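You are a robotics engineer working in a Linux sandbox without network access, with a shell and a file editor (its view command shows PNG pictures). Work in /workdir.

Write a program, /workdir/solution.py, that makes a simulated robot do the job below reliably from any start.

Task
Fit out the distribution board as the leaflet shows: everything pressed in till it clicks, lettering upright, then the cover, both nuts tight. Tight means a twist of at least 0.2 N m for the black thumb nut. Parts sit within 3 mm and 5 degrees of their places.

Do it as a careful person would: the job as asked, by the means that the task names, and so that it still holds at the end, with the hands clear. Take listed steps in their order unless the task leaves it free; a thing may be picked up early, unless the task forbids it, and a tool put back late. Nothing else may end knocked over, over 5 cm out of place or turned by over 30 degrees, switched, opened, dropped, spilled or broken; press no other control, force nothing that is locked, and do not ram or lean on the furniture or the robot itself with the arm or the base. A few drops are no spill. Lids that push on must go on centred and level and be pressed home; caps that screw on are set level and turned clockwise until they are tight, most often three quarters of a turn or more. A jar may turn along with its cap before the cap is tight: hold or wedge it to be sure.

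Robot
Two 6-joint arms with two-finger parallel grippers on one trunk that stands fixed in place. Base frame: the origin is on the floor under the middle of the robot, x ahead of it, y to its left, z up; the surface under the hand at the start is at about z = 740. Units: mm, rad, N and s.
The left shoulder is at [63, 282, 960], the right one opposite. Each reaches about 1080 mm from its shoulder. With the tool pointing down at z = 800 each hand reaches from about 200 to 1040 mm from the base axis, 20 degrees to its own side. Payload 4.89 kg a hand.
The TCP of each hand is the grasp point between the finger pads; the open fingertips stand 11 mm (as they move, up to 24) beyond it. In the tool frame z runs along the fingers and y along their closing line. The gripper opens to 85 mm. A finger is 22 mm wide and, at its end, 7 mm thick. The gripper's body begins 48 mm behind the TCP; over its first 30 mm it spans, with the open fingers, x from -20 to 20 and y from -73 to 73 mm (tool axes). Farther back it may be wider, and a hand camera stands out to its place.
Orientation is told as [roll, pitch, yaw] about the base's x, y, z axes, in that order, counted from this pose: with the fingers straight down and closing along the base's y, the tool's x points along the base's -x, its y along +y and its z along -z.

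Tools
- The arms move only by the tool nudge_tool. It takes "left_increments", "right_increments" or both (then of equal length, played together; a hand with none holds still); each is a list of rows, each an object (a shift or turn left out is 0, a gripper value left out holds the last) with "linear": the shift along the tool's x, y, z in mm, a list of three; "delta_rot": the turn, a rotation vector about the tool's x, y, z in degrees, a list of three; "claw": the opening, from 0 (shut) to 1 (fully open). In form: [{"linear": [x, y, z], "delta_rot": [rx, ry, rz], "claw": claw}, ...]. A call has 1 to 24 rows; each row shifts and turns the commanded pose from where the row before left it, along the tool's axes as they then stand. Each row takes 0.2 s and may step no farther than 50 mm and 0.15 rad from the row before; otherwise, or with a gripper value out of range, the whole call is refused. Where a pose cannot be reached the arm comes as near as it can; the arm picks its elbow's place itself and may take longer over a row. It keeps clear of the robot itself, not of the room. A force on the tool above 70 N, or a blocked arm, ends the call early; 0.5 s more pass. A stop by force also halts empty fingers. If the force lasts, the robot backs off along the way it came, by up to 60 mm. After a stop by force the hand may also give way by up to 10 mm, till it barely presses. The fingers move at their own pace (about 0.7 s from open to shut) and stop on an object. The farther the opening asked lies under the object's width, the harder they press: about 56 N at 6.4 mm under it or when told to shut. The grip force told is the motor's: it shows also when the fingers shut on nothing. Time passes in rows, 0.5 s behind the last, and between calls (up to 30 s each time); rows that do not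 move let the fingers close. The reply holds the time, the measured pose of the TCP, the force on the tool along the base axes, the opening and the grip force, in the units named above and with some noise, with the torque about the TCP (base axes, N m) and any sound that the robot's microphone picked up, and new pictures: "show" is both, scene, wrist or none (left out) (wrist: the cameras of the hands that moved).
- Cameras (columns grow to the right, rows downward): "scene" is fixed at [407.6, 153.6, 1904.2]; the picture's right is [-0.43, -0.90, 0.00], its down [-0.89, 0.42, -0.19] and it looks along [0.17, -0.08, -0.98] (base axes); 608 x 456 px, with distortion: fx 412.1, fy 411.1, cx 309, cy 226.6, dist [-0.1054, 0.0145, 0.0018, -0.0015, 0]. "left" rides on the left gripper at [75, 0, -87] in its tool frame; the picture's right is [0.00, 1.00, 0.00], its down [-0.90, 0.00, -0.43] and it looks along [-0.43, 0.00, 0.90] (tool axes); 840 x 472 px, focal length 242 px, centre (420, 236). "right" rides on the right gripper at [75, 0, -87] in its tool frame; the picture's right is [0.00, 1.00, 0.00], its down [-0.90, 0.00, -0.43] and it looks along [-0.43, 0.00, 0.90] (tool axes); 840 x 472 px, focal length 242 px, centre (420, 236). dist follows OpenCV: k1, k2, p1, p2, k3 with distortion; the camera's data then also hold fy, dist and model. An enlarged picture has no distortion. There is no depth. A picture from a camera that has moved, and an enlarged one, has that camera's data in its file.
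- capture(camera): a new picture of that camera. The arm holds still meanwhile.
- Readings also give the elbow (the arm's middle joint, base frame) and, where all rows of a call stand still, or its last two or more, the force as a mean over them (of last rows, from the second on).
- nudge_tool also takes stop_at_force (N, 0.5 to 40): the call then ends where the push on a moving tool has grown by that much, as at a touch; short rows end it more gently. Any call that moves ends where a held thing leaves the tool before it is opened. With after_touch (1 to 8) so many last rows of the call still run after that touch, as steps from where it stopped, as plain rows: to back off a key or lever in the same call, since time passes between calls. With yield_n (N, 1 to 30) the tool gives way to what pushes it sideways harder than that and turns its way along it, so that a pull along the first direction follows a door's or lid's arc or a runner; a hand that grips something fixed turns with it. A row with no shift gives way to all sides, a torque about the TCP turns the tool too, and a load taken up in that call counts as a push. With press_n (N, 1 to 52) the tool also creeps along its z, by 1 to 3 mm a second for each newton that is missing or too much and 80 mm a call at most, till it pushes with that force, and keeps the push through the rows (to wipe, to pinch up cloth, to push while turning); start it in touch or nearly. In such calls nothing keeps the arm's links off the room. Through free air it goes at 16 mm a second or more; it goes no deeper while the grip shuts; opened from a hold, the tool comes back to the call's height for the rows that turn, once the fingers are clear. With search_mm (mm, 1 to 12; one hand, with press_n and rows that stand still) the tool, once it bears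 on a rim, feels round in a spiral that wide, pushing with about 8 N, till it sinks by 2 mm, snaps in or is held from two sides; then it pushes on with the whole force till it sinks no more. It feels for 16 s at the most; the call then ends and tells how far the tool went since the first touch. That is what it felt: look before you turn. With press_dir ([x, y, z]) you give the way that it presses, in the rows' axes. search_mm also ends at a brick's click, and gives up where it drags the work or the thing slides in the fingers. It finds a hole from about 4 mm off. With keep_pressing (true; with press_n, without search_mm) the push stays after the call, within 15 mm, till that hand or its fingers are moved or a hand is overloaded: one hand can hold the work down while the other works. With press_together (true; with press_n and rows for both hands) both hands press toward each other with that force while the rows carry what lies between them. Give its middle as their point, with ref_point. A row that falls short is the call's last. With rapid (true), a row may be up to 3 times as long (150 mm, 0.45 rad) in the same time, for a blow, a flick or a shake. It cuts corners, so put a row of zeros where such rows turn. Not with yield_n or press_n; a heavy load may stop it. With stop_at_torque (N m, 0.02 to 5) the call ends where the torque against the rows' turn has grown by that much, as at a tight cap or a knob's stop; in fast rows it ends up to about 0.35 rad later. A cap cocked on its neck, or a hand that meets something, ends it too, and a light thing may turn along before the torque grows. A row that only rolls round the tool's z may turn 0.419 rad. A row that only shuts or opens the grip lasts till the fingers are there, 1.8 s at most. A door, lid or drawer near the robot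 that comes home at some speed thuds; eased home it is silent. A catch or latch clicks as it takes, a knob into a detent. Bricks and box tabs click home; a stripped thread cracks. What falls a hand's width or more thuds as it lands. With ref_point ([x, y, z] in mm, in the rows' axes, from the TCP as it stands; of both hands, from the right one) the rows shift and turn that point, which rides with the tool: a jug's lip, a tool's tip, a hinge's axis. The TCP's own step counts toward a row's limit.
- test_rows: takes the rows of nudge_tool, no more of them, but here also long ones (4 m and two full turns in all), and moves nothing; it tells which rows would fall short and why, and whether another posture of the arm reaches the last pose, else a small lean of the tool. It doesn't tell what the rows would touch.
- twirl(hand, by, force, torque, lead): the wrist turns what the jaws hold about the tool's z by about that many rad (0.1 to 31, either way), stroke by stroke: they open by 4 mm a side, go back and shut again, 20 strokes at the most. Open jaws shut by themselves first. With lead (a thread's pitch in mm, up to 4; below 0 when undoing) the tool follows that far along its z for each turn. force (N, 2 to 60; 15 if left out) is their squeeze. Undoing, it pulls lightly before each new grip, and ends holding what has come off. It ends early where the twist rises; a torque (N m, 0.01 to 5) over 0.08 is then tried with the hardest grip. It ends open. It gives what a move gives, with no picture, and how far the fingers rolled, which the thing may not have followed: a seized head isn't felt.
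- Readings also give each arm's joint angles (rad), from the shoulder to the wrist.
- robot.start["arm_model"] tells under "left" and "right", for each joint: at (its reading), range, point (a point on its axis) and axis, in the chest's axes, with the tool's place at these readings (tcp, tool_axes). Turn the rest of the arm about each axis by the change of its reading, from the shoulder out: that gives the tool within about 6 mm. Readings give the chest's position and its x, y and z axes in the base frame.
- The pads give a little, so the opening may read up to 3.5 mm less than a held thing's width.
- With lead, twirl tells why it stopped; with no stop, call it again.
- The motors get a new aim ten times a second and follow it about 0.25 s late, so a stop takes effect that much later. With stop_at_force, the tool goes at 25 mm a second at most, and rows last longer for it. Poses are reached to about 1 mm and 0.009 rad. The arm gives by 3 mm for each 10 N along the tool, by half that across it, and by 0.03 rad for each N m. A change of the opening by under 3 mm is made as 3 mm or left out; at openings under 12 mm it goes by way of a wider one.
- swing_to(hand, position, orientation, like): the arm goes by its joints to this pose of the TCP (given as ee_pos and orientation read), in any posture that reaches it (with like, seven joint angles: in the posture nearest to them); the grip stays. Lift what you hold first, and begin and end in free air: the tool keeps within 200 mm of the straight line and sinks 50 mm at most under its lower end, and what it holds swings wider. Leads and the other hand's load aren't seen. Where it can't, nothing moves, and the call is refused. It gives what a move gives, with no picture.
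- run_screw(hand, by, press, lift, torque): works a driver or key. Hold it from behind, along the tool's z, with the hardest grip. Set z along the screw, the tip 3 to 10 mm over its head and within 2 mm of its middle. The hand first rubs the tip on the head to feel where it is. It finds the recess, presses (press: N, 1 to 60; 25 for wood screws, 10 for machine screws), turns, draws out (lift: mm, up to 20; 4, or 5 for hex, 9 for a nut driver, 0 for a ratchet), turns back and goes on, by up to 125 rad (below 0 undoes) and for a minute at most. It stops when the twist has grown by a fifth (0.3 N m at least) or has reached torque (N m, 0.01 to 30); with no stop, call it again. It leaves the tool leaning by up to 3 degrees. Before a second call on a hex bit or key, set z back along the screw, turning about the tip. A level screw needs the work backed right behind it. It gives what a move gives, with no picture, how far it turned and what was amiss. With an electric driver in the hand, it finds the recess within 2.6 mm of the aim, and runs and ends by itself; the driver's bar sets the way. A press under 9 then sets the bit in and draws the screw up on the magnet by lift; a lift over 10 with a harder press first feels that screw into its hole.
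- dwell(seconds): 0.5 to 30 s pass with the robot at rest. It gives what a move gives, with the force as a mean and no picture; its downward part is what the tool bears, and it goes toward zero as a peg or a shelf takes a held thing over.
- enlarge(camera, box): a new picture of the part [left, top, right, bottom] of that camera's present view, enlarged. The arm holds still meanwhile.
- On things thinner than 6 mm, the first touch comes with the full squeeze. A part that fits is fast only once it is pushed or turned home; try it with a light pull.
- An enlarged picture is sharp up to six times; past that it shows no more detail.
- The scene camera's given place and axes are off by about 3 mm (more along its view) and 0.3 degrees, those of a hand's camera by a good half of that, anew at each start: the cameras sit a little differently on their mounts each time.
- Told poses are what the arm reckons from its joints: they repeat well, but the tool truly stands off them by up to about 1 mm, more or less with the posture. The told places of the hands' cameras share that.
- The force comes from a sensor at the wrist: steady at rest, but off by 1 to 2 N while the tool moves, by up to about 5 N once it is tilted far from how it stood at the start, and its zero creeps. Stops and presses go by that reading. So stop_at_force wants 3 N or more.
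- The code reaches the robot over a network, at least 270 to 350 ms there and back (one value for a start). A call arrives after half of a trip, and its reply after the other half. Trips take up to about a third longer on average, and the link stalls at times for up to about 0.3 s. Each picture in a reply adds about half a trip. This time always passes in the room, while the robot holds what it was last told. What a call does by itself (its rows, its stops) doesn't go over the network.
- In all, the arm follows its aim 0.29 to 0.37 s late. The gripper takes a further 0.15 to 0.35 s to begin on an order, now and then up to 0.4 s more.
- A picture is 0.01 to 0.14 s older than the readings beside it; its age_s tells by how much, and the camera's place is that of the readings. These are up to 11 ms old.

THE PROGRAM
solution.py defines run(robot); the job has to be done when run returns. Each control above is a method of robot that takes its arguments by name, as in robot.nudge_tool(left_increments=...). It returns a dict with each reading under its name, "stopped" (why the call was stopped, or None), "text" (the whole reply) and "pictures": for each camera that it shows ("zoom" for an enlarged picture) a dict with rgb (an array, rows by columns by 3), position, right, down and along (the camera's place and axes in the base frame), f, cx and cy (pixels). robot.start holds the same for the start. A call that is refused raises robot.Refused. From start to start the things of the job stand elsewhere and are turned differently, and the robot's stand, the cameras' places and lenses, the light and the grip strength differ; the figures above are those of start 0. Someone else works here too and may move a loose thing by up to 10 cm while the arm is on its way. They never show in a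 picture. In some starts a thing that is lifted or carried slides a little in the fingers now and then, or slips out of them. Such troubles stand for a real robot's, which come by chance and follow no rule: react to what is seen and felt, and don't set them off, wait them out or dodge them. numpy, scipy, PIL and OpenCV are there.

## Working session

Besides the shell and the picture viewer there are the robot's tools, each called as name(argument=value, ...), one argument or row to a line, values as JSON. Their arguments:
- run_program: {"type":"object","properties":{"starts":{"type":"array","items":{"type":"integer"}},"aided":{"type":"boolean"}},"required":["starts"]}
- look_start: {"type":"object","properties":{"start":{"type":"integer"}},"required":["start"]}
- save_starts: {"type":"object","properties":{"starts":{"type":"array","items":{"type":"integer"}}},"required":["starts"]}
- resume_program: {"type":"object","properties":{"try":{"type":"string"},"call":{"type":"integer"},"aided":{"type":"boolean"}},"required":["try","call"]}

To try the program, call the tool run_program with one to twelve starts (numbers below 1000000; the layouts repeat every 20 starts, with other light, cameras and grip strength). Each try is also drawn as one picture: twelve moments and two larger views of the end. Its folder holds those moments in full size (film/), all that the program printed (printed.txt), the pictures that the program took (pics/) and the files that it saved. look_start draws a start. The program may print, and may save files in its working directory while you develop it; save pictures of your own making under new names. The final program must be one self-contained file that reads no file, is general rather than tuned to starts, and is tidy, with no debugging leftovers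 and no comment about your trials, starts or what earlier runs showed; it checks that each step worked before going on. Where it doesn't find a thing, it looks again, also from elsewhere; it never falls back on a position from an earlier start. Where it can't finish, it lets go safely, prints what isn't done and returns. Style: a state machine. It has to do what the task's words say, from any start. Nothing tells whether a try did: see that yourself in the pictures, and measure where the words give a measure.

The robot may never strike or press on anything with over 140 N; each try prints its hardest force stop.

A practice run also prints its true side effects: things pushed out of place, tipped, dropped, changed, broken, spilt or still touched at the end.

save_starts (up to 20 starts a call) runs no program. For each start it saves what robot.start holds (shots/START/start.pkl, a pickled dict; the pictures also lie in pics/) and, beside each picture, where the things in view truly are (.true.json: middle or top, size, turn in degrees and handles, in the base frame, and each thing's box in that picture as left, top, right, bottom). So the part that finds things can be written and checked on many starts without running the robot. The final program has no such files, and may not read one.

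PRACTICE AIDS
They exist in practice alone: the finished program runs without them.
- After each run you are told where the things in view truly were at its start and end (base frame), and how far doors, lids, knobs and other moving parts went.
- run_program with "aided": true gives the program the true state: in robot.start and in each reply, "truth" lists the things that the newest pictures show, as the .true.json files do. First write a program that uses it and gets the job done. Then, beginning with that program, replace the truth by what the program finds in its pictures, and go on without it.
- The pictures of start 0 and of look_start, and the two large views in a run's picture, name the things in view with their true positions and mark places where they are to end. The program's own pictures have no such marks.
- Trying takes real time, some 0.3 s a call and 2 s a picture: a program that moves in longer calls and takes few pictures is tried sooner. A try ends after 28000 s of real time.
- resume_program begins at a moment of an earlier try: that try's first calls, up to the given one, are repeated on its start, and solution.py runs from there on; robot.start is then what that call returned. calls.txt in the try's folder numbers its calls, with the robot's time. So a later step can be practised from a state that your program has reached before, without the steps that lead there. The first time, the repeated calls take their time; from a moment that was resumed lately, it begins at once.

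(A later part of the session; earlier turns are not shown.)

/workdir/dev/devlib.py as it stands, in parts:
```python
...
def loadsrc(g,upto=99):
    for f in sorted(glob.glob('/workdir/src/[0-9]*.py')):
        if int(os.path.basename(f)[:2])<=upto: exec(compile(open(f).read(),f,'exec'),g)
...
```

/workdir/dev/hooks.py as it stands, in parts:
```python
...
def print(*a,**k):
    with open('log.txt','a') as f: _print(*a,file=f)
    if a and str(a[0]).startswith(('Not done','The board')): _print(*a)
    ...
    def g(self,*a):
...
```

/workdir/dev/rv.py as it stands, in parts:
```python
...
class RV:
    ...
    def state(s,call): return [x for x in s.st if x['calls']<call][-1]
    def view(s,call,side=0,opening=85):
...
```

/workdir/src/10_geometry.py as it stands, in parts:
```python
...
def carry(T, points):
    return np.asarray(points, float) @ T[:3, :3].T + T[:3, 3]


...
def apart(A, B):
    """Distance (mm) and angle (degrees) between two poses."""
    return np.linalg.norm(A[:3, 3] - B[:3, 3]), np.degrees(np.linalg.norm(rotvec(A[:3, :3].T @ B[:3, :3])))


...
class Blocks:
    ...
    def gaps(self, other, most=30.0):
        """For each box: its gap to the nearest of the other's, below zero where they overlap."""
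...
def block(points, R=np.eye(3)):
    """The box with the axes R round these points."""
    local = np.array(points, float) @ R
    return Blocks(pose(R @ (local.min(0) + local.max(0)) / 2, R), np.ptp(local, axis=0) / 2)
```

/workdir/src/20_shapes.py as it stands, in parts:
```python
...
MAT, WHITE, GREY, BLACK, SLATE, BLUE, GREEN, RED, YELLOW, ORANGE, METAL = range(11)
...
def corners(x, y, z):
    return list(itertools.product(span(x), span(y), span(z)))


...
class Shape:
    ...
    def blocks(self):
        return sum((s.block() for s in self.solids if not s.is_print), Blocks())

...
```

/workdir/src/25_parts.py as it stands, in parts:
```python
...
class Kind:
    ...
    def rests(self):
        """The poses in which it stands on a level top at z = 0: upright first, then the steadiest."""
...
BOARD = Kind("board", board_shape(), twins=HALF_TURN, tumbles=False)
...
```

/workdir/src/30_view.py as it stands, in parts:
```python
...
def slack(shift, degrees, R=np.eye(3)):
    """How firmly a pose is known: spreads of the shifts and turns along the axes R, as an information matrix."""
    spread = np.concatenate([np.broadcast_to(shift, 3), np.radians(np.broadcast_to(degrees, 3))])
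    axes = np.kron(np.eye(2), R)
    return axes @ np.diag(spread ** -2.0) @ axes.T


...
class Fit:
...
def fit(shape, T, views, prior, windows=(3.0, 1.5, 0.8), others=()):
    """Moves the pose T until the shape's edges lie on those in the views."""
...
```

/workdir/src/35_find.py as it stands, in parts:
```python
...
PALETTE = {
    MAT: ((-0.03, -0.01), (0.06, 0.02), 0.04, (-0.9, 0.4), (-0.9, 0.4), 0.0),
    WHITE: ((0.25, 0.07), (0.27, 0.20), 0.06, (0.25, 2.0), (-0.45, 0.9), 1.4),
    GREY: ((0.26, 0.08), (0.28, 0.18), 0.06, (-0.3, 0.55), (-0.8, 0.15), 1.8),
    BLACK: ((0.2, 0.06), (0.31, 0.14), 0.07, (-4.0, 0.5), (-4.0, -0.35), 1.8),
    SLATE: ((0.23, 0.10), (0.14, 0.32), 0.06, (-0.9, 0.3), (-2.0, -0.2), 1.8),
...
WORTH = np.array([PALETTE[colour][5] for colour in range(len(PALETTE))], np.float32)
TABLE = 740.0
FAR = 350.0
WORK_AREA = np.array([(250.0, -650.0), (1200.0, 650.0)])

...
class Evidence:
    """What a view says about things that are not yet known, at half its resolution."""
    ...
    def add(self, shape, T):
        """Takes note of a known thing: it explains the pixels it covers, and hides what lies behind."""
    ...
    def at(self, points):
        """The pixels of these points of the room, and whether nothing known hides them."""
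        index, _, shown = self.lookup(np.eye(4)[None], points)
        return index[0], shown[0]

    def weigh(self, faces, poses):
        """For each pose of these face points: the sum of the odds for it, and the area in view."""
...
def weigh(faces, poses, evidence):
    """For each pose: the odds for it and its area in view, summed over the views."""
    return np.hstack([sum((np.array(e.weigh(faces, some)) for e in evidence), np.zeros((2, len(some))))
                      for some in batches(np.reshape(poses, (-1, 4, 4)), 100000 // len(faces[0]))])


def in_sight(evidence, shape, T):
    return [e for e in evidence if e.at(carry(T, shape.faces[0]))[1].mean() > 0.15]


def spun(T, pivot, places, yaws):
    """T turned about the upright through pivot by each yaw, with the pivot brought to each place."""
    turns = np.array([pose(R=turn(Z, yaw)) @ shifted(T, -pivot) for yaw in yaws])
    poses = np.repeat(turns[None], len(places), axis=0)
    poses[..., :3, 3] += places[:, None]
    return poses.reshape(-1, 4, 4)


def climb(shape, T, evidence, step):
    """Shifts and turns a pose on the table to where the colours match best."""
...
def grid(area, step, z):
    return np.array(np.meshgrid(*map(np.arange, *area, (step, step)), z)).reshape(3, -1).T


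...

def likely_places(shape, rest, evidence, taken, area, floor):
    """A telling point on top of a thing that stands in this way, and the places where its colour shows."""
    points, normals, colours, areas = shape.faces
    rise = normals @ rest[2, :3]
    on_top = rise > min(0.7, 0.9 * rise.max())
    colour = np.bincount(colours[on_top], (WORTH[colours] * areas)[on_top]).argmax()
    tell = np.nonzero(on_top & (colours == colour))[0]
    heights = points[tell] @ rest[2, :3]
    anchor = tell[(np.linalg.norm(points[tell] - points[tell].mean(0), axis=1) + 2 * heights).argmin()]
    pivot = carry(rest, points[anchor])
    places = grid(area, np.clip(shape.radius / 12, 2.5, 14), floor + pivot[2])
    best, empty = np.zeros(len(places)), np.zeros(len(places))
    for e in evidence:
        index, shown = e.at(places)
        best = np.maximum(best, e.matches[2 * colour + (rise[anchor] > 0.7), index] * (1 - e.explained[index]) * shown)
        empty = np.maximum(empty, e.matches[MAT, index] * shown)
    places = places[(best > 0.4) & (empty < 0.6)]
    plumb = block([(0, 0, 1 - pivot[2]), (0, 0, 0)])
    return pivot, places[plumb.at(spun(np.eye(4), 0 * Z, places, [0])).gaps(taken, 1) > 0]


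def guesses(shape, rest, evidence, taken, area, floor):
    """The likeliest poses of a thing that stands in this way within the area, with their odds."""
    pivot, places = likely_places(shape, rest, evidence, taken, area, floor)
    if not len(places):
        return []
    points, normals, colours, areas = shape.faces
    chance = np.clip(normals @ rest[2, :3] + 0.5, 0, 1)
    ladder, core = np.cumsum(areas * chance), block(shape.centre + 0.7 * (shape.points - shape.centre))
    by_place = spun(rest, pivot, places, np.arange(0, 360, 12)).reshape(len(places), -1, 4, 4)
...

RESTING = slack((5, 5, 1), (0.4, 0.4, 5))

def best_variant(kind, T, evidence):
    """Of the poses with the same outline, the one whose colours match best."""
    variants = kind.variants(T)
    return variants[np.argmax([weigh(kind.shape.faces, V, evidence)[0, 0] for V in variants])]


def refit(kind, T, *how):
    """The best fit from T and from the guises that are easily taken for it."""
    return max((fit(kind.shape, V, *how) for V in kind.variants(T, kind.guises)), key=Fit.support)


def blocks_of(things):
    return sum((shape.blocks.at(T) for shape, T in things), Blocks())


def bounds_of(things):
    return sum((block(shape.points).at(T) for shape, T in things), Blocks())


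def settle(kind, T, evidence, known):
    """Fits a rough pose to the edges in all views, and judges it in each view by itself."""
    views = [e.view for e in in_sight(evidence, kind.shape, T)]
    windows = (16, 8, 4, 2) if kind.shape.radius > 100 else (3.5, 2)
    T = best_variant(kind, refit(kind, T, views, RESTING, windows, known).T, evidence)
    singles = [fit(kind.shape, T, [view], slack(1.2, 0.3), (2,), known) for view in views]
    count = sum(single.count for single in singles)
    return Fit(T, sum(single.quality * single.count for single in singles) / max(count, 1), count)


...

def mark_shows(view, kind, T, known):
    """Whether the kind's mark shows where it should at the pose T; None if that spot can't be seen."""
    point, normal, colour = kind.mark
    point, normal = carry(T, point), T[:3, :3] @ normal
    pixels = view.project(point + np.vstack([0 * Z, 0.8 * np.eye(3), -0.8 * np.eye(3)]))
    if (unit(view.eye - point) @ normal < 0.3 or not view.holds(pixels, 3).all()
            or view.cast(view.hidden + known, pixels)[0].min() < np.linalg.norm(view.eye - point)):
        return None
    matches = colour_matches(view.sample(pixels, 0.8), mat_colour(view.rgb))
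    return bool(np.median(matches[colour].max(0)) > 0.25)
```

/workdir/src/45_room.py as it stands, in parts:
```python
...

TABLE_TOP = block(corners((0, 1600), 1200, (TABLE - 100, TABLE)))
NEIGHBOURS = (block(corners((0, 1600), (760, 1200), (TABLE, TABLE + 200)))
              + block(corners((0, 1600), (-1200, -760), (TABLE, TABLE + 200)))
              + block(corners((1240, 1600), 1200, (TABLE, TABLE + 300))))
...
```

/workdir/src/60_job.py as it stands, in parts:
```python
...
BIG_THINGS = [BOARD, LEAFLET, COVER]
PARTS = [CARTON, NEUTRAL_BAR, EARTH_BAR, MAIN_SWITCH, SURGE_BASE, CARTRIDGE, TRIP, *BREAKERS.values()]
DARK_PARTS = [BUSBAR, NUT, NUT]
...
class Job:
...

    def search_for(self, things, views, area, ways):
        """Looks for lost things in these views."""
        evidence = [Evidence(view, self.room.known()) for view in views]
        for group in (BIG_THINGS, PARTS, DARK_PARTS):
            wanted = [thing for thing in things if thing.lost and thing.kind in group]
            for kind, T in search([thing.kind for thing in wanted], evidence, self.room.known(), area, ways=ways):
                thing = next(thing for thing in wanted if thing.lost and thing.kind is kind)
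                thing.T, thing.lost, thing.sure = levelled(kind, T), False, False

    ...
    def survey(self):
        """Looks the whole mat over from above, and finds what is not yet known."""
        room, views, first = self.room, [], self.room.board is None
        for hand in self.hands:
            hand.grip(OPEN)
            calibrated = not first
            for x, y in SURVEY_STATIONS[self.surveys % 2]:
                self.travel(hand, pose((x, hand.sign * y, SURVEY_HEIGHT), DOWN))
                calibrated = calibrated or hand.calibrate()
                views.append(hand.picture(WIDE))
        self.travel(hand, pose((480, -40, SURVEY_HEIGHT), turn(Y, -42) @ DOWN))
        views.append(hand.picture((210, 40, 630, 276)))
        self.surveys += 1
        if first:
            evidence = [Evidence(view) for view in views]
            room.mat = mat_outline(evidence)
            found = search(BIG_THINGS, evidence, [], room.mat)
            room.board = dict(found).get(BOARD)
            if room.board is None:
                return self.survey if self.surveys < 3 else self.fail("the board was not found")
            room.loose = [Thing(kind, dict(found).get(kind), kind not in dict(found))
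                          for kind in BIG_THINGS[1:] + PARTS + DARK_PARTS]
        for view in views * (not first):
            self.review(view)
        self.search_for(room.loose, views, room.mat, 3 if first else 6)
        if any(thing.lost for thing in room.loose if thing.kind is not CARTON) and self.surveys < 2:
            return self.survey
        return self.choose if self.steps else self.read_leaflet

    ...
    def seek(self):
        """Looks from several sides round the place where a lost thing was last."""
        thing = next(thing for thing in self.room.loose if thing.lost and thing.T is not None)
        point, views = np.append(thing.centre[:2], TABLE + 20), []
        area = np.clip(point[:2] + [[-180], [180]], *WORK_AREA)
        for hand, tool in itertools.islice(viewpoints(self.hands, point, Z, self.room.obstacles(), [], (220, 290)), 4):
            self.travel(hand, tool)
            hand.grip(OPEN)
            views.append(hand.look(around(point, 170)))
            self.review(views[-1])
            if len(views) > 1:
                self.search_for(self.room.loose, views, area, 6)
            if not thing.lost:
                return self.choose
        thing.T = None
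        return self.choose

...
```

run_program(
  starts=[5,7,9],
)

```text
start 5: the program ran to its end; ended at 619 s after 149 calls; force stops 0; side effects: none; picture: runs/012_start5/film.png
truly, at the start (base frame, mm): board cover middle [644.0, -363.0, 773.0], turned -125.0 degrees; neutral bar middle [810.0, 345.0, 748.0], turned -152.0 degrees; earth bar middle [757.0, 139.0, 748.0], turned 165.0 degrees; main switch middle [754.0, 226.0, 758.0], turned 12.0 degrees; surge base middle [680.0, 359.0, 749.0], turned -178.0 degrees; surge cartridge middle [483.0, 216.0, 749.0], turned 157.0 degrees; earth leakage trip middle [1025.0, 253.0, 758.0], turned 146.0 degrees; green breaker middle [651.0, 253.0, 777.0], turned -84.0 degrees; red breaker middle [538.0, 115.0, 777.0], turned -96.0 degrees; blue breaker middle [557.0, 325.0, 777.0], turned -101.0 degrees; yellow breaker middle [643.0, 200.0, 777.0], turned -65.0 degrees; comb busbar middle [880.0, -501.0, 750.0], turned 23.0 degrees; black thumb nut middle [531.0, -34.0, 748.0], turned 80.0 degrees; black thumb nut middle [846.0, 17.0, 748.0], turned -88.0 degrees
truly, at the end (base frame, mm): board cover middle [705.0, -39.0, 801.0], turned -90.0 degrees; neutral bar middle [810.0, 345.0, 748.0], turned -152.0 degrees; earth bar middle [757.0, 139.0, 748.0], turned 165.0 degrees; main switch middle [754.0, 226.0, 758.0], turned 12.0 degrees; surge base middle [680.0, 359.0, 749.0], turned -178.0 degrees; surge cartridge middle [483.0, 216.0, 749.0], turned 157.0 degrees; earth leakage trip middle [1025.0, 253.0, 758.0], turned 146.0 degrees; green breaker middle [651.0, 253.0, 777.0], turned -84.0 degrees; red breaker middle [538.0, 115.0, 777.0], turned -96.0 degrees; blue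 breaker middle [557.0, 325.0, 777.0], turned -101.0 degrees; yellow breaker middle [643.0, 200.0, 777.0], turned -65.0 degrees; comb busbar middle [880.0, -501.0, 750.0], turned 23.0 degrees; black thumb nut middle [639.0, 57.0, 823.0], turned 65.0 degrees; black thumb nut middle [639.0, -137.0, 823.0], turned -126.0 degrees; clear shroud middle [425.0, 730.0, 752.0], turned -90.0 degrees; grey clamp middle [565.0, 730.0, 750.0], turned 0.0 degrees
The board is fitted out.

start 7: the program ran to its end; ended at 806 s after 234 calls; force stops 0; side effects: none; picture: runs/012_start7/film.png
truly, at the start (base frame, mm): board cover middle [554.0, -461.0, 773.0], turned -21.0 degrees; neutral bar middle [738.0, 169.0, 748.0], turned -50.0 degrees; earth bar middle [697.0, 323.0, 748.0], turned -127.0 degrees; main switch middle [877.0, 215.0, 758.0], turned 135.0 degrees; surge base middle [435.0, 392.0, 749.0], turned 131.0 degrees; surge cartridge middle [520.0, 300.0, 749.0], turned 110.0 degrees; earth leakage trip middle [739.0, -93.0, 777.0], turned -175.0 degrees; green breaker middle [436.0, 85.0, 777.0], turned -81.0 degrees; red breaker middle [625.0, 103.0, 777.0], turned -83.0 degrees; blue breaker middle [405.0, 235.0, 777.0], turned -74.0 degrees; yellow breaker middle [458.0, 171.0, 777.0], turned -101.0 degrees; comb busbar middle [844.0, -457.0, 750.0], turned -137.0 degrees; black thumb nut middle [423.0, -54.0, 748.0], turned 147.0 degrees; black thumb nut middle [753.0, -434.0, 748.0], turned -121.0 degrees
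truly, at the end (base frame, mm): board cover middle [604.0, -90.0, 801.0], turned -90.0 degrees; neutral bar middle [738.0, 169.0, 748.0], turned -50.0 degrees; earth bar middle [697.0, 323.0, 748.0], turned -127.0 degrees; main switch middle [877.0, 215.0, 758.0], turned 135.0 degrees; surge base middle [435.0, 392.0, 749.0], turned 131.0 degrees; surge cartridge middle [520.0, 300.0, 749.0], turned 110.0 degrees; earth leakage trip middle [739.0, -93.0, 777.0], turned -175.0 degrees; green breaker middle [436.0, 85.0, 777.0], turned -81.0 degrees; red breaker middle [625.0, 103.0, 777.0], turned -83.0 degrees; blue breaker middle [405.0, 235.0, 777.0], turned -74.0 degrees; yellow breaker middle [458.0, 171.0, 777.0], turned -101.0 degrees; comb busbar middle [844.0, -457.0, 750.0], turned -137.0 degrees; black thumb nut middle [539.0, 7.0, 823.0], turned 122.0 degrees; black thumb nut middle [539.0, -187.0, 823.0], turned -127.0 degrees; grey clamp middle [465.0, 680.0, 750.0], turned 0.0 degrees; grey clamp middle [527.0, 680.0, 750.0], turned 0.0 degrees
Not done, because the thumb nut was not found. Still to fit: thumb nut.

start 9: the program ran to its end; ended at 584 s after 121 calls; force stops 0; side effects: none; picture: runs/012_start9/film.png
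truly, at the start (base frame, mm): board cover middle [615.0, -382.0, 773.0], turned 83.0 degrees; neutral bar middle [648.0, 477.0, 748.0], turned 53.0 degrees; earth bar middle [772.0, 166.0, 748.0], turned -74.0 degrees; main switch middle [827.0, 397.0, 758.0], turned -17.0 degrees; surge base middle [520.0, 123.0, 749.0], turned 158.0 degrees; surge cartridge middle [900.0, 237.0, 749.0], turned -41.0 degrees; earth leakage trip middle [424.0, 86.0, 758.0], turned 142.0 degrees; green breaker middle [621.0, 258.0, 777.0], turned -102.0 degrees; red breaker middle [648.0, 149.0, 777.0], turned -86.0 degrees; blue breaker middle [658.0, 315.0, 777.0], turned -100.0 degrees; yellow breaker middle [663.0, 213.0, 777.0], turned -92.0 degrees; comb busbar middle [974.0, -416.0, 750.0], turned -21.0 degrees; black thumb nut middle [518.0, -1.0, 748.0], turned 82.0 degrees; black thumb nut middle [841.0, -281.0, 748.0], turned 75.0 degrees; board leaflet middle [971.0, -78.0, 873.0], turned -90.0 degrees
truly, at the end (base frame, mm): board cover middle [705.0, -39.0, 801.0], turned -90.0 degrees; neutral bar middle [648.0, 477.0, 748.0], turned 53.0 degrees; earth bar middle [772.0, 166.0, 748.0], turned -74.0 degrees; main switch middle [827.0, 397.0, 758.0], turned -17.0 degrees; surge base middle [520.0, 123.0, 749.0], turned 158.0 degrees; surge cartridge middle [900.0, 237.0, 749.0], turned -41.0 degrees; earth leakage trip middle [424.0, 86.0, 758.0], turned 142.0 degrees; green breaker middle [621.0, 258.0, 777.0], turned -102.0 degrees; red breaker middle [648.0, 149.0, 777.0], turned -86.0 degrees; blue breaker middle [658.0, 315.0, 777.0], turned -100.0 degrees; yellow breaker middle [663.0, 213.0, 777.0], turned -92.0 degrees; comb busbar middle [974.0,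 -416.0, 750.0], turned -21.0 degrees; black thumb nut middle [639.0, 57.0, 823.0], turned 63.0 degrees; black thumb nut middle [639.0, -137.0, 823.0], turned 53.0 degrees; clear shroud middle [425.0, 730.0, 752.0], turned -90.0 degrees; grey clamp middle [565.0, 730.0, 750.0], turned 0.0 degrees
The board is fitted out.
```

```bash
cd /workdir; python3 dev/sum.py 012 -v; for s in 5 9; do awk '/== thread/{f=1} /== choose/{f=0} f' runs/012_start$s/log.txt | cut -c1-330; grep OFFSET runs/012_start$s/log.txt; done; awk '/== plan .thumb/{f=1} f' runs/012_start7/log.txt | grep -v "== \(choose\|plan\|approach\|grasp\)" | cut -c1-250 | sed -n 25,70p
```

```text
012_start5 t=613 real=522 The board is fitted out. 
      : Sv 
      cover: agbnpv 
      thumb nut: ag <Blocked:grasp> BACK@67  SEEK@68 agbntsvagbntsvF
012_start7 t=795 real=657 Not done, because the thumb nut was not found. Still to fit: thumb nut. 
      : Sv 
      cover: agbnpv 
      thumb nut: agbntsvagbnts BACK@117  <Blocked:back_off/go> BACK@118  SEEK@119 SvSvSvSvSvF
012_start9 t=579 real=502 The board is fitted out. 
      : Sv 
      cover: agbnpv 
      thumb nut: agbntsvagbntsvF
== thread [thumb nut] t=189 call=97 real=190
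   > 98 left [638.6  59.  854.4] F [-0.5 -0.4  0.1] M [ 0.01 -0.02  0.01] w 25.3 ['stopped in row 17 (left hand): touch']
   height [ 0.77 -0.09 10.21] rot [-0.51  0.19  0.15] F [-0.5 -0.4  0.1]
   > 99 left [638.1  57.8 850. ] F [-0.1 -0.6  1.1] M [ 0.03  0.04 -0.01] w 25.3 ['the left tool went since the first touch: [-0.4, -0.8, -4.2]', 'stopped in row 21 (left hand): it sank and bears again, or is held from two sides; the commanded pose is now the measured one']
   height [ 0.39 -1.2   5.81] rot [-0.37 -0.02  0.09] F [ 0.6 -0.1  0.3]
== screw [thumb nut] t=201 call=100 real=202
   > 101 left [638.8  56.8 847.4] F [-0.1 -0.1 -0.3] M [ 0.03 -0.02 -0.01] w 38.0 ['fingers rolled: 18.151', 'strokes: 7']
   > 102 left [639.   57.1 846.4] F [-0.1  0.7  0.3] M [-0.08 -0.03  0.01] w 38.0 ['fingers rolled: 15.708', 'strokes: 6']
   > 103 left [639.1  57.1 846.2] F [0.2 1.1 0.1] M [-0.17  0.04  0.  ] w 38.0 ['fingers rolled: 3.543', 'strokes: 4', 'stopped: the twist at the wrist rose to the torque asked for']
   gripped 25.3 48.6 [-0.1  0.1  0.3]
   > 105 left [639.1  57.1 846.3] F [1.3 0.7 0.3] M [ 0.13 -0.27 -0.08] w 25.3 ['stopped in row 3 (left hand): the torque grew by the amount asked; the commanded pose is now the measured one']
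   TIGHT test turned 0.4 Mz 0.06999999999999999
   > 106 left [639.1  57.1 846.3] F [1.2 2.  0.5] M [-0.49  0.32 -0.05] w 25.3 ['stopped in row 3 (left hand): the torque grew by the amount asked; the commanded pose is now the measured one']
   TIGHT test turned 0.81 Mz 0.09999999999999999
== verify [thumb nut] t=375 call=107 real=341
   fit verify pic111 r178 q 0.89 n 269 moved [-0.15 -0.1   0.68] rot [ 0.05 -0.13  0.06]
   fit verify pic111 r15 q 0.97 n 220 moved [ 0.84 -1.15 -1.54] rot [  0.41  -0.04 -10.44]
   fit verify pic111 r15 q 0.98 n 222 moved [ 0.66 -0.96 -5.83] rot [ 0.34 -0.21 19.42]
== thread [thumb nut] t=419 call=134 real=372
   > 135 left [ 635.4 -136.2  855.6] F [0.1 0.7 0.9] M [-0.09  0.05  0.02] w 25.3 ['stopped in row 17 (left hand): touch']
   height [-0.02  2.47  9.99] rot [0.03 0.22 0.34] F [0.1 0.7 0.9]
   > 136 left [ 638.5 -136.5  850.1] F [0.6 0.4 2. ] M [-0.11 -0.03  0.01] w 25.3 ['the left tool went since the first touch: [3.0, -0.3, -5.0]', 'stopped in row 24 (left hand): it sank and bears again, or is held from two sides; the commanded pose is now the measured one']
   height [-1.57 -0.19  4.48] rot [-0.17 -0.23  0.34] F [0.3 0.6 0.6]
== screw [thumb nut] t=434 call=137 real=385
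   > 138 left [ 638.8 -136.9  847.7] F [ 0.5  1.2 -0.5] M [-0.19  0.09  0.02] w 38.0 ['fingers rolled: 18.5', 'strokes: 7']
   > 139 left [ 638.9 -136.9  845.9] F [-0.1  1.1  0.4] M [-0.18 -0.02  0.  ] w 38.0 ['fingers rolled: 15.708', 'strokes: 6']
   > 140 left [ 638.5 -136.5  845.2] F [ 0.   1.1 -0.3] M [-0.17 -0.01  0.01] w 38.0 ['fingers rolled: 3.526', 'strokes: 4', 'stopped: the twist at the wrist rose to the torque asked for']
   gripped 25.3 48.8 [ 0.9  1.4 -0.1]
   > 142 left [ 638.6 -136.4  845.3] F [-1.2  0.7  0.4] M [-0.35  0.02 -0.16] w 25.3 ['stopped in row 3 (left hand): the torque grew by the amount asked; the commanded pose is now the measured one']
   TIGHT test turned 0.7 Mz -0.17
   > 143 left [ 638.6 -136.4  845.2] F [0.9 1.7 0.2] M [-0.22  0.27 -0.04] w 25.3 ['stopped in row 3 (left hand): the torque grew by the amount asked; the commanded pose is now the measured one']
   TIGHT test turned 0.98 Mz -0.05
== verify [thumb nut] t=607 call=144 real=518
   fit verify pic148 r178 q 0.87 n 302 moved [-0.32 -0.24  0.16] rot [0.05 0.02 0.04]
   fit verify pic148 r15 q 0.96 n 220 moved [-1.66  0.01 -2.69] rot [-0.06 -0.13  9.38]
   fit verify pic148 r15 q 0.97 n 220 moved [-1.44  0.04 -7.11] rot [-0.08 -0.02  9.37]
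   OFFSET [0.31 1.05 0.  ]
   OFFSET [0.5  1.02 0.  ]
   OFFSET [-2.01 -0.79  0.  ]
== thread [thumb nut] t=158 call=75 real=165
   > 76 right [639.7  59.9 855.8] F [ 0.  -0.2  0.8] M [0.03 0.   0.03] w 25.2 ['stopped in row 18 (right hand): touch']
   height [-0.49 -1.9  10.22] rot [-0.08 -0.22 -0.14] F [ 0.  -0.2  0.8]
   > 77 right [640.3  57.7 851. ] F [-0.1  1.   1.3] M [ 0.07 -0.06  0.01] w 25.2 ['the right tool went since the first touch: [0.3, -2.2, -5.0]', 'stopped in row 24 (right hand): it sank and bears again, or is held from two sides; the commanded pose is now the measured one']
   height [-1.23  0.6   5.32] rot [ 0.46  0.1  -0.09] F [-0.4 -0.1  2.7]
== screw [thumb nut] t=173 call=78 real=183
   > 79 right [639.2  56.8 848.6] F [-0.4  0.2  0. ] M [-0.01 -0.06  0.02] w 38.0 ['fingers rolled: 18.326', 'strokes: 7']
   > 80 right [639.4  57.9 846.8] F [0.  0.2 0.1] M [-0.02 -0.02  0.  ] w 38.0 ['fingers rolled: 15.708', 'strokes: 6']
   > 81 right [639.4  57.5 846.7] F [-0.2  0.5 -0.5] M [-0.06 -0.04  0.01] w 38.0 ['fingers rolled: 3.491', 'strokes: 4', 'stopped: the twist at the wrist rose to the torque asked for']
   gripped 25.2 53.9 [-0.1  0.4 -0.3]
   > 83 right [639.4  57.5 846.7] F [-0.2  1.7 -0.3] M [-0.11 -0.22 -0.15] w 25.2 ['stopped in row 3 (right hand): the torque grew by the amount asked; the commanded pose is now the measured one']
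   TIGHT test turned 0.86 Mz -0.15
   > 84 right [639.4  57.5 846.7] F [-0.5 -1.   1.2] M [ 0.09  0.04 -0.37] w 25.2 ['stopped in row 3 (right hand): the torque grew by the amount asked; the commanded pose is now the measured one']
   TIGHT test turned 1.38 Mz -0.37
== verify [thumb nut] t=351 call=85 real=329
   fit verify pic89 r178 q 0.82 n 349 moved [0.78 0.2  0.09] rot [ 0.04 -0.66 -0.12]
   fit verify pic89 r15 q 0.97 n 219 moved [-0.95  0.86 -0.8 ] rot [ -0.39  -0.4  -12.04]
   fit verify pic89 r15 q 0.95 n 219 moved [-0.79  0.87 -5.38] rot [ -0.43  -0.36 -11.98]
== thread [thumb nut] t=390 call=108 real=357
   > 109 right [ 639.7 -136.7  851.3] F [0.1 0.3 0.6] M [0.02 0.05 0.02] w 25.2 ['stopped in row 21 (right hand): touch']
   height [ 0.83 -1.41  4.72] rot [-0.16 -0.16  0.1 ] F [0.1 0.3 0.6]
== screw [thumb nut] t=395 call=109 real=361
   > 110 right [ 639.1 -137.4  847.7] F [-0.1  0.  -0.4] M [0.01 0.   0.02] w 38.0 ['fingers rolled: 18.151', 'strokes: 7']
   > 111 right [ 638.9 -136.7  845.5] F [-0.1 -0.1  0.2] M [ 0.03 -0.02  0.  ] w 38.0 ['fingers rolled: 15.708', 'strokes: 6']
   > 112 right [ 639.7 -136.3  844.9] F [ 0.1  0.6 -0.3] M [-0.07  0.02  0.02] w 38.0 ['fingers rolled: 3.927', 'strokes: 4', 'stopped: the twist at the wrist rose to the torque asked for']
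   gripped 25.2 53.8 [-1.2  0.5  0.5]
   > 114 right [ 639.7 -136.3  844.9] F [-0.5  1.  -0.6] M [-0.15 -0.13 -0.05] w 25.2 ['stopped in row 3 (right hand): the torque grew by the amount asked; the commanded pose is now the measured one']
   TIGHT test turned 0.7 Mz -0.16999999999999998
   > 115 right [ 639.7 -136.3  844.9] F [-1.7  0.5  0.6] M [ 0.22 -0.05  0.01] w 25.2 ['stopped in row 3 (right hand): the torque grew by the amount asked; the commanded pose is now the measured one']
   TIGHT test turned 0.81 Mz -0.11
== verify [thumb nut] t=573 call=116 real=497
   fit verify pic120 r178 q 0.91 n 286 moved [ 0.31  0.06 -0.38] rot [ 0.03 -0.15  0.02]
   fit verify pic120 r15 q 0.97 n 219 moved [ 1.01 -0.57 -2.14] rot [0.61 0.   7.79]
   fit verify pic120 r15 q 0.97 n 219 moved [ 0.79 -0.54 -6.56] rot [ 0.65 -0.04  7.81]
   OFFSET [1.07 0.46 0.  ]
   OFFSET [0.51 2.03 0.  ]
   OFFSET [ 1.73 -1.08  0.  ]
== verify [thumb nut] t=336 call=84 real=318
   fit verify pic88 r178 q 0.77 n 352 moved [ 0.22  0.01 -0.15] rot [ 0.01  0.05 -0.  ]
   fit verify pic88 r15 q 0.97 n 214 moved [ 0.41 -0.87 -0.55] rot [  0.5    0.05 -13.12]
   fit verify pic88 r15 q 0.97 n 215 moved [ 0.35 -0.67 -5.11] rot [  0.48   0.03 -13.1 ]
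   move thumb nut at [ 752. -435.  748.] right w25/39 tilt 0>0 twist 0.0 cost 0.1 tip [-0.  0.  5.] to seat
   fit refind pic90 r15 q 0.96 n 224 moved [ 0.56  0.16 -0.55] rot [0.04 0.   0.29]
   gripped 25.2 58.6 [-0.2 -0.5  0.2]
   OFFSET [-1.23  0.16  0.  ]
== bring [thumb nut] t=369 call=100 real=339
   fit see_load pic102 r15 q 0.96 n 149 moved [ 0.3  -0.44  0.1 ] rot [ 0.04  0.01 -0.01]
   fit see_seat pic102 r178 q 0.78 n 271 moved [ 0.08  0.03 -0.17] rot [-0.1   0.25  0.09]
== insert [thumb nut] t=372 call=102 real=342
   fit see_load pic105 r15 q 0.99 n 148 moved [-0.28 -0.2  -0.16] rot [0.   0.01 0.01]
   fit see_seat pic105 r178 q 0.77 n 248 moved [0.2  0.07 0.02] rot [-0.04  0.03 -0.  ]
== thread [thumb nut] t=381 call=109 real=349
   > 110 right [ 536.8 -187.8  854.7] F [ 0.1 -0.4  1. ] M [0.07 0.03 0.02] w 25.2 ['stopped in row 16 (right hand): touch']
   height [-0.44  0.76 11.82] rot [-0.18 -0.18  0.39] F [ 0.1 -0.4  1. ]
   > 111 right [ 538.2 -187.1  850. ] F [ 0.  -0.6  1.9] M [0.07 0.02 0.01] w 25.2 ['the right tool went since the first touch: [1.6, 0.8, -4.8]', 'stopped in row 24 (right hand): it sank and bears again, or is held from two sides; the commanded pose
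   height [ 0.63 -0.05  7.11] rot [-0.08  0.21  0.38] F [-0.1 -0.8  0.7]
== screw [thumb nut] t=393 call=112 real=359
   > 113 right [ 538.4 -187.1  846. ] F [-0.7 -0.4  0.9] M [ 0.08 -0.09  0.02] w 37.9 ['fingers rolled: 18.151', 'strokes: 7']
   > 114 right [ 538.2 -187.4  844.2] F [ 0.1 -0.1  0.7] M [0.03 0.03 0.02] w 37.9 ['fingers rolled: 15.708', 'strokes: 6']
   > 115 right [ 538.4 -187.   843.9] F [ 0.2 -0.2  0.8] M [0.07 0.03 0.03] w 37.9 ['fingers rolled: 3.927', 'strokes: 4', 'stopped: the twist at the wrist rose to the torque asked for']
   gripped 25.2 58.7 [-1.1  0.1  2.5]
   > 117 right [ 538.5 -187.   843.9] F [0.2 0.7 1. ] M [-0.23 -0.17 -0.19] w 25.2 ['stopped in row 3 (right hand): the torque grew by the amount asked; the commanded pose is now the measured one']
   TIGHT test turned 1.03 Mz -0.35
== back_off [thumb nut] t=568 call=117 real=493
   > 118 right [ 538.6 -187.3  891.7] F [-0.6 -0.1  0.7] M [ 0.02 -0.08  0.02] w 0.0 ['stopped in row 5 (right hand): the held thing left the tool; the commanded pose is now the measured one']
!! EXC Blocked  ['back_off:2014', 'go:1096']
== back_off [thumb nut] t=570 call=118 real=496
== seek [thumb nut] t=573 call=119 real=497
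    [('thumb nut', None, '')] LOST ['thumb nut']
== survey [thumb nut] t=591 call=128 real=511
    [('leaflet', [876, -93, 871], 1.0), ('carton', [915, 390, 764], 1.0), ('neutral bar', [738, 168, 748], -0.0), ('earth bar', [696, 325, 748], 0.0), ('main switch', [876, 215, 758], 0.0), ('surge base', [434, 392, 749], -0.0), ('surge cartridge', [
== survey [thumb nut] t=628 call=149 real=540
    [('leaflet', [876, -93, 871], 1.0), ('carton', [915, 390, 764], 1.0), ('neutral bar', [738, 168, 748], -0.0), ('earth bar', [696, 325, 748], 0.0), ('main switch', [876, 215, 758], 0.0), ('surge base', [434, 392, 749], -0.0), ('surge cartridge', [
== survey [thumb nut] t=669 call=169 real=568
    [('leaflet', [876, -93, 871], 1.0), ('carton', [915, 390, 764], 1.0), ('neutral bar', [738, 168, 748], -0.0), ('earth bar', [696, 325, 748], 0.0), ('main switch', [876, 215, 758], 0.0), ('surge base', [434, 392, 749], -0.0), ('surge cartridge', [
== survey [thumb nut] t=712 call=190 real=598
    [('leaflet', [876, -93, 871], 1.0), ('carton', [915, 390, 764], 1.0), ('neutral bar', [738, 168, 748], -0.0), ('earth bar', [696, 325, 748], 0.0), ('main switch', [876, 215, 758], 0.0), ('surge base', [434, 392, 749], -0.0), ('surge cartridge', [
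== survey [thumb nut] t=752 call=210 real=625
    [('leaflet', [876, -93, 871], 1.0), ('carton', [915, 390, 764], 1.0), ('neutral bar', [738, 168, 748], -0.0), ('earth bar', [696, 325, 748], 0.0), ('main switch', [876, 215, 758], 0.0), ('surge base', [434, 392, 749], -0.0), ('surge cartridge', [
== finish [thumb nut] t=795 call=232 real=657
Not done, because the thumb nut was not found. Still to fit: thumb nut.
```

```bash
cd /workdir; cat > dev/ed.py <<'E'
def sub(p,a,b,n=1):
    p='/workdir/'+p
    s=open(p).read(); assert s.count(a)>=1,(p,a); assert n==0 or s.count(a)==n,(p,a,s.count(a)); open(p,'w').write(s.replace(a,b))
def between(p,a,b,new):
    p='/workdir/'+p
    s=open(p).read();i=s.index(a);j=s.index(b,i) if b else len(s);open(p,'w').write(s[:i]+new+s[j:])
E
cd dev; python3 - <<'E'
from ed import *
between('src/35_find.py','def guesses(','RESTING =','''def some_faces(shape, count, chance):
    """A few of the face points, drawn by their area and this chance, that stand for them all."""
    points, normals, colours, areas = shape.faces
    ladder = np.cumsum(areas * chance)
    few = np.searchsorted(ladder, (np.arange(count) + 0.5) / count * ladder[-1])
    return points[few], normals[few], colours[few], ladder[-1] / count / chance[few]


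def core_of(shape):
    return block(shape.centre + 0.7 * (shape.points - shape.centre))


def resting_guesses(shape, rest, evidence, taken, area):
    """The likeliest poses of a thing that stands in this way on the table, with their odds."""
    pivot, places = likely_places(shape, rest, evidence, taken, area)
    if not len(places):
        return []
    chance = np.clip(shape.faces[1] @ rest[2, :3] + 0.5, 0, 1)
    by_place = spun(rest, pivot, places, np.arange(0, 360, 12)).reshape(len(places), -1, 4, 4)
    for count, yaws in ((24, 4), (150, 1)):
        faces, poses = some_faces(shape, count, chance), by_place.reshape(-1, 4, 4)
        odds = np.zeros(len(poses))
        for e in evidence:
            seen = e.at(poses[:, :3] @ [*shape.centre, 1])[1] | (shape.radius > 100)
            if seen.any():
                odds[seen] += weigh(faces, poses[seen], [e])[0]
        good = np.nonzero(odds > 0)[0]
        good = good[np.argsort(-odds[good])[:4000]]
        odds[good[core_of(shape).at(poses[good]).gaps(taken, 1) < 0]] = 0
        odds = odds.reshape(len(by_place), -1)
        rows = np.argsort(-odds.max(1))[:400, None]
        by_place, odds = by_place[rows, np.argsort(-odds[rows[:, 0]])[:, :yaws]], odds[rows[:, 0]].max(1)
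    found, least, centres = [], max(0, 0.3 * odds.max()), by_place[:, 0, :3] @ [*shape.centre, 1]
    while len(found) < 4 and odds.max() > least:
        T = by_place[odds.argmax(), 0]
        odds[np.linalg.norm(centres - carry(T, shape.centre), axis=1) < max(0.6 * shape.radius, 22)] = 0
        found.append(climb(shape, T, in_sight(evidence, shape, T), np.clip(shape.radius / 24, 1.2, 7)))
    return found


def placed(point, turns, places):
    """Poses with these rotations that bring a point of the shape to these places."""
    poses = np.tile(np.eye(4), (len(turns), 1, 1))
    poses[:, :3, :3], poses[:, :3, 3] = turns, places - (turns @ np.reshape(point, (-1, 3, 1)))[..., 0]
    return poses


def tumbled_guesses(shape, evidence, taken, area):
    """The likeliest poses of a thing that may lean or lie on others: a swarm of trials, thinned as it climbs."""
    points, _, colours, areas = shape.faces
    draw, spots = np.random.default_rng(0), grid(area, 5, np.arange(TABLE + 3, TABLE + 125, 5))
    signs = np.zeros((len(PALETTE), len(spots)), np.float32)
    for e in evidence:
        index, shown = e.at(spots)
        for colour in set(colours):
            match = e.matches[2 * colour:2 * colour + 2, index].max(0)
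            signs[colour] += shown * (match * (1 - e.explained[index]) - e.matches[MAT, index])
    shares = np.bincount(colours, areas * WORTH[colours] ** 2, len(PALETTE))
    swarm = [np.eye(4)[None]]
    for colour in set(colours):
        count, chance = int(40000 * shares[colour] / shares.sum()) + 1, np.maximum(signs[colour], 1e-3, dtype=float) ** 4
        swarm.append(placed(draw.choice(points[colours == colour], count), Rotation.random(count, draw).as_matrix(),
                            draw.choice(spots, count, p=chance / chance.sum())))
    poses = np.vstack(swarm)
    odds = weigh(some_faces(shape, 60, WORTH[colours]), poses, evidence)[0]
    for kept, detail, degrees in ((800, 90, 14), (300, 160, 9), (90, 400, 5), (30, 600, 2.5)):
        poses, faces = poses[np.argsort(-odds)[:kept]], some_faces(shape, detail, WORTH[colours])
        for _ in range(5):
            steps = draw.normal(0, np.radians(degrees), (len(poses), 10, 6)) * draw.random((len(poses), 10, 1))
            steps[:, 0] = 0
            trials, steps = np.repeat(poses, 10, axis=0), steps.reshape(-1, 6)
            trials = placed(shape.centre, Rotation.from_rotvec(steps[:, 3:]).as_matrix() @ trials[:, :3, :3],
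                            trials[:, :3] @ [*shape.centre, 1] + 0.5 * shape.radius * steps[:, :3])
            odds = weigh(faces, trials, evidence)[0].reshape(-1, 10)
            poses, odds = trials[10 * np.arange(len(poses)) + odds.argmax(1)], odds.max(1)
        odds[core_of(shape).at(poses).gaps(taken, 1) < -4] = 0
    found = []
    for i in np.argsort(-odds):
        if odds[i] > 0 and all(max(apart(poses[i], T)) > 10 for _, T in found):
            found.append((odds[i], poses[i]))
    return found


''')
sub('src/35_find.py','def likely_places(shape, rest, evidence, taken, area, floor)','def likely_places(shape, rest, evidence, taken, area)')
sub('src/35_find.py','floor + pivot[2])','TABLE + pivot[2])')
sub('src/35_find.py','RESTING = slack((5, 5, 1), (0.4, 0.4, 5))','RESTING, TUMBLED = slack((5, 5, 1), (0.4, 0.4, 5)), slack(5, 6)')
between('src/35_find.py','def settle(','def mark_shows','''def settle(kind, T, evidence, known, prior):
    """Fits a rough pose to the edges in all views, and judges it in each view by itself."""
    views = [e.view for e in in_sight(evidence, kind.shape, T)]
    windows = (16, 8, 4, 2) if kind.shape.radius > 100 else (3.5, 2) if prior is RESTING else (5, 3.5, 2, 1.2)
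    T = best_variant(kind, refit(kind, T, views, prior, windows, known).T, evidence)
    singles = [fit(kind.shape, T, [view], slack(1.2, 0.3), (2,), known) for view in views]
    count = sum(single.count for single in singles)
    return Fit(T, sum(single.quality * single.count for single in singles) / max(count, 1), count)


def offers_for(kind, evidence, known, refused, area, anyhow):
    """Fitted poses that a thing may have: at rest on the table, or, if it may lie anyhow, elsewhere too."""
    shape, taken = kind.shape, bounds_of(known + refused)
    rough = [g for rest in kind.rests[:6 if anyhow else 3] for g in resting_guesses(shape, rest, evidence, taken, area)]
    rough.sort(key=lambda g: -g[0])
    offers = [settle(kind, T, evidence, known, RESTING) for odds, T in rough[:6] if odds > 0.3 * rough[0][0]]
    if anyhow and all(offer.quality < 0.75 for offer in offers):
        rough = tumbled_guesses(shape, evidence, TABLE_TOP + blocks_of(known), area)
        offers += [settle(kind, T, evidence, known, TUMBLED) for _, T in rough[:8]]
    return offers


def search(kinds, evidence, known, area, anyhow=False, least=0.45):
    """Looks for things of these kinds, the plainest first. Returns (kind, pose) for those that it finds."""
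    kinds, known, found, patience = list(kinds), list(known), [], 1 if anyhow else 3
    refused = {kind: [] for kind in kinds}
    while kinds and patience:
        offers = [(kind, offer) for kind in dict.fromkeys(kinds)
                  for offer in offers_for(kind, evidence, known, refused[kind], area, anyhow)]
        count, left = len(found), offers
        while left := [(kind, offer) for kind, offer in left if kind in kinds and offer.quality > least]:
            odds, seen = np.array([weigh(kind.shape.faces, offer.T, evidence)[:, 0] for kind, offer in left]).T
            best = np.argmax(odds * [offer.quality for _, offer in left])
            kind, offer = left.pop(best)
            if odds[best] > 0.3 * seen[best] and kind.shape.blocks.at(offer.T).gaps(blocks_of(known)).min() > -3:
                kinds.remove(kind)
                found.append((kind, offer.T))
                known.append((kind.shape, offer.T))
                for e in evidence:
                    e.add(kind.shape, offer.T)
        if len(found) == count:
            patience = patience - 1 if offers else 0
            for kind, offer in offers:
                refused[kind].append((kind.shape, offer.T))
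    return found


''')
sub('src/45_room.py','TABLE_TOP = block(corners((0, 1600), 1200, (TABLE - 100, TABLE)))\n','')
sub('src/35_find.py','FAR = 350.0\n','TABLE_TOP = block(corners((0, 1600), 1200, (TABLE - 100, TABLE)))\nFAR = 350.0\n')
sub('src/60_job.py','def search_for(self, things, views, area, ways):','def search_for(self, things, views, area, anyhow):')
sub('src/60_job.py','area, ways=ways)','area, anyhow)')
sub('src/60_job.py','room.mat, 3 if first else 6)','room.mat, not first)')
sub('src/60_job.py','views, area, 6)','views, area, True)')
E
cat > t.py <<'E'
from rv import *
loadsrc(globals(),99)
import resource
for run,c0,c1 in[('011_start12',362,368),('011_start11',299,304),('011_start6',34,38),('011_start9',638,642),('011_start13',67,71),('011_start5',778,788)]:
    r=RV(run);S=r.state(c0+1);K={k.name:k for k in BIG_THINGS+PARTS+DARK_PARTS}
    known=[(BOARD.shape,S['board'])]+[(K[n].shape,S['board']@s) for n,s in S['fitted']]+[(K[n].shape,T) for n,T,lost,_ in S['loose'] if not lost]
    n,T0,_,_=[l for l in S['loose'] if l[2]][0];kind=K[n];c=carry(T0,kind.shape.centre)
    ev=[Evidence(r.view(c),known) for c in r.calls if c0<c<=c1];area=c[:2]+[[-180],[180]]
    t=time.time();g=tumbled_guesses(kind.shape,ev,TABLE_TOP+blocks_of(known),area);t1=time.time()-t
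    print(run,n,len(ev),f'{t1:.1f}s',resource.getrusage(0).ru_maxrss//1024)
    for o,T in g[:4]:
        f=settle(kind,T,ev,known,TUMBLED);od,seen=weigh(kind.shape.faces,f.T,ev)[:,0]
        print(f'   {o:.0f} {carry(T,kind.shape.centre).round()} {T[2,:3]} -> {carry(f.T,kind.shape.centre).round()} {f.T[2,:3]} q {f.quality:.2f} n {f.count} odds {od:.0f} {od/seen:.2f}')
E
export OMP_NUM_THREADS=1 OPENBLAS_NUM_THREADS=1; python3 t.py
```

```text
011_start12 earth leakage trip 2 0.5s 131
   14853 [994. 308. 890.] [ 0.54 -0.24 -0.81] -> [996. 311. 892.] [-0.52  0.24 -0.82] q 0.12 n 144 odds 12423 0.85
   14433 [787. 374. 757.] [-1.   0.   0.1] -> [786. 376. 758.] [ 1.   -0.01 -0.01] q 0.95 n 355 odds 13879 0.90
   14008 [785. 375. 768.] [1.   0.07 0.  ] -> [786. 376. 758.] [ 1.   -0.01 -0.01] q 0.95 n 359 odds 13931 0.90
   13703 [786. 377. 756.] [1.   0.03 0.07] -> [786. 376. 758.] [ 1.   -0.01 -0.01] q 0.95 n 354 odds 13924 0.90
011_start11 earth leakage trip 2 0.5s 145
   26295 [567. 553. 889.] [-0.32 -0.81 -0.49] -> [562. 553. 885.] [ 0.33  0.82 -0.47] q 0.18 n 297 odds 16481 0.45
   25504 [565. 556. 885.] [ 0.22  0.83 -0.51] -> [560. 557. 879.] [-0.2  -0.82 -0.53] q 0.24 n 319 odds 15465 0.41
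   22943 [594. 540. 903.] [-0.75 -0.12 -0.65] -> [591. 541. 901.] [-0.78 -0.13 -0.61] q 0.19 n 247 odds 12976 0.32
   22806 [634. 456. 767.] [ 0.99  0.05 -0.1 ] -> [634. 458. 760.] [ 1.   -0.01 -0.01] q 0.97 n 428 odds 22208 1.34
011_start6 neutral bar 2 0.4s 156
   16858 [786. 216. 757.] [0.   0.94 0.34] -> [787. 215. 746.] [-0.02  1.    0.03] q 0.80 n 364 odds 14963 2.38
   16797 [787. 217. 755.] [ 0.17 -0.93  0.32] -> [787. 215. 746.] [ 0.03 -1.    0.03] q 0.77 n 362 odds 14954 2.38
   16794 [787. 217. 759.] [ 0.22 -0.97  0.06] -> [787. 215. 747.] [ 0.02 -1.   -0.06] q 0.74 n 401 odds 15346 2.41
   16789 [787. 217. 758.] [-0.15  0.97  0.18] -> [787. 215. 746.] [-0.02  1.   -0.01] q 0.75 n 400 odds 15143 2.41
011_start9 thumb nut 2 0.5s 161
   3368 [ 755. -255.  751.] [ 0.14 -0.1  -0.98] -> [ 755. -255.  749.] [-0.  0. -1.] q 0.87 n 548 odds 3031 1.11
   3367 [ 756. -256.  747.] [ 0.02 -0.04 -1.  ] -> [ 755. -255.  749.] [-0.    0.01 -1.  ] q 0.87 n 543 odds 3080 1.13
   3323 [ 755. -256.  748.] [ 0.05  0.06 -1.  ] -> [ 755. -255.  749.] [-0. -0. -1.] q 0.87 n 547 odds 3114 1.14
   3322 [ 755. -255.  751.] [ 0.08 -0.08 -0.99] -> [ 755. -255.  749.] [-0.  0. -1.] q 0.86 n 547 odds 3109 1.14
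011_start13 neutral bar 2 0.4s 161
   13340 [383. 481. 762.] [-0.24  0.95  0.18] -> [384. 480. 753.] [-0.23  0.97 -0.04] q 0.77 n 447 odds 11342 2.24
   13220 [382. 481. 760.] [0.19 0.97 0.14] -> [384. 481. 748.] [ 0.03  1.   -0.02] q 0.84 n 384 odds 11194 2.23
   13178 [383. 481. 757.] [-0.05  0.98  0.2 ] -> [384. 481. 748.] [-0.04  1.   -0.03] q 0.81 n 406 odds 11207 2.23
   13037 [383. 482. 758.] [ 0.13 -0.99  0.09] -> [384. 481. 749.] [ 0.05 -1.   -0.03] q 0.80 n 426 odds 11210 2.24
011_start5 thumb nut 4 0.8s 175
   7488 [624.  63. 823.] [-0.4   0.1  -0.91] -> [624.  61. 826.] [-0.26 -0.2   0.94] q 0.42 n 776 odds 5635 0.90
   7449 [622.  61. 826.] [-0.49  0.52 -0.7 ] -> [624.  62. 827.] [-0.48 -0.53  0.7 ] q 0.48 n 919 odds 6184 0.92
   7440 [624.  62. 824.] [-0.26  0.24 -0.94] -> [624.  61. 826.] [-0.22 -0.18  0.96] q 0.44 n 755 odds 5709 0.91
   7381 [623.  63. 822.] [ 0.36  0.2  -0.91] -> [624.  61. 826.] [ 0.31 -0.12  0.94] q 0.42 n 730 odds 5636 0.89
```

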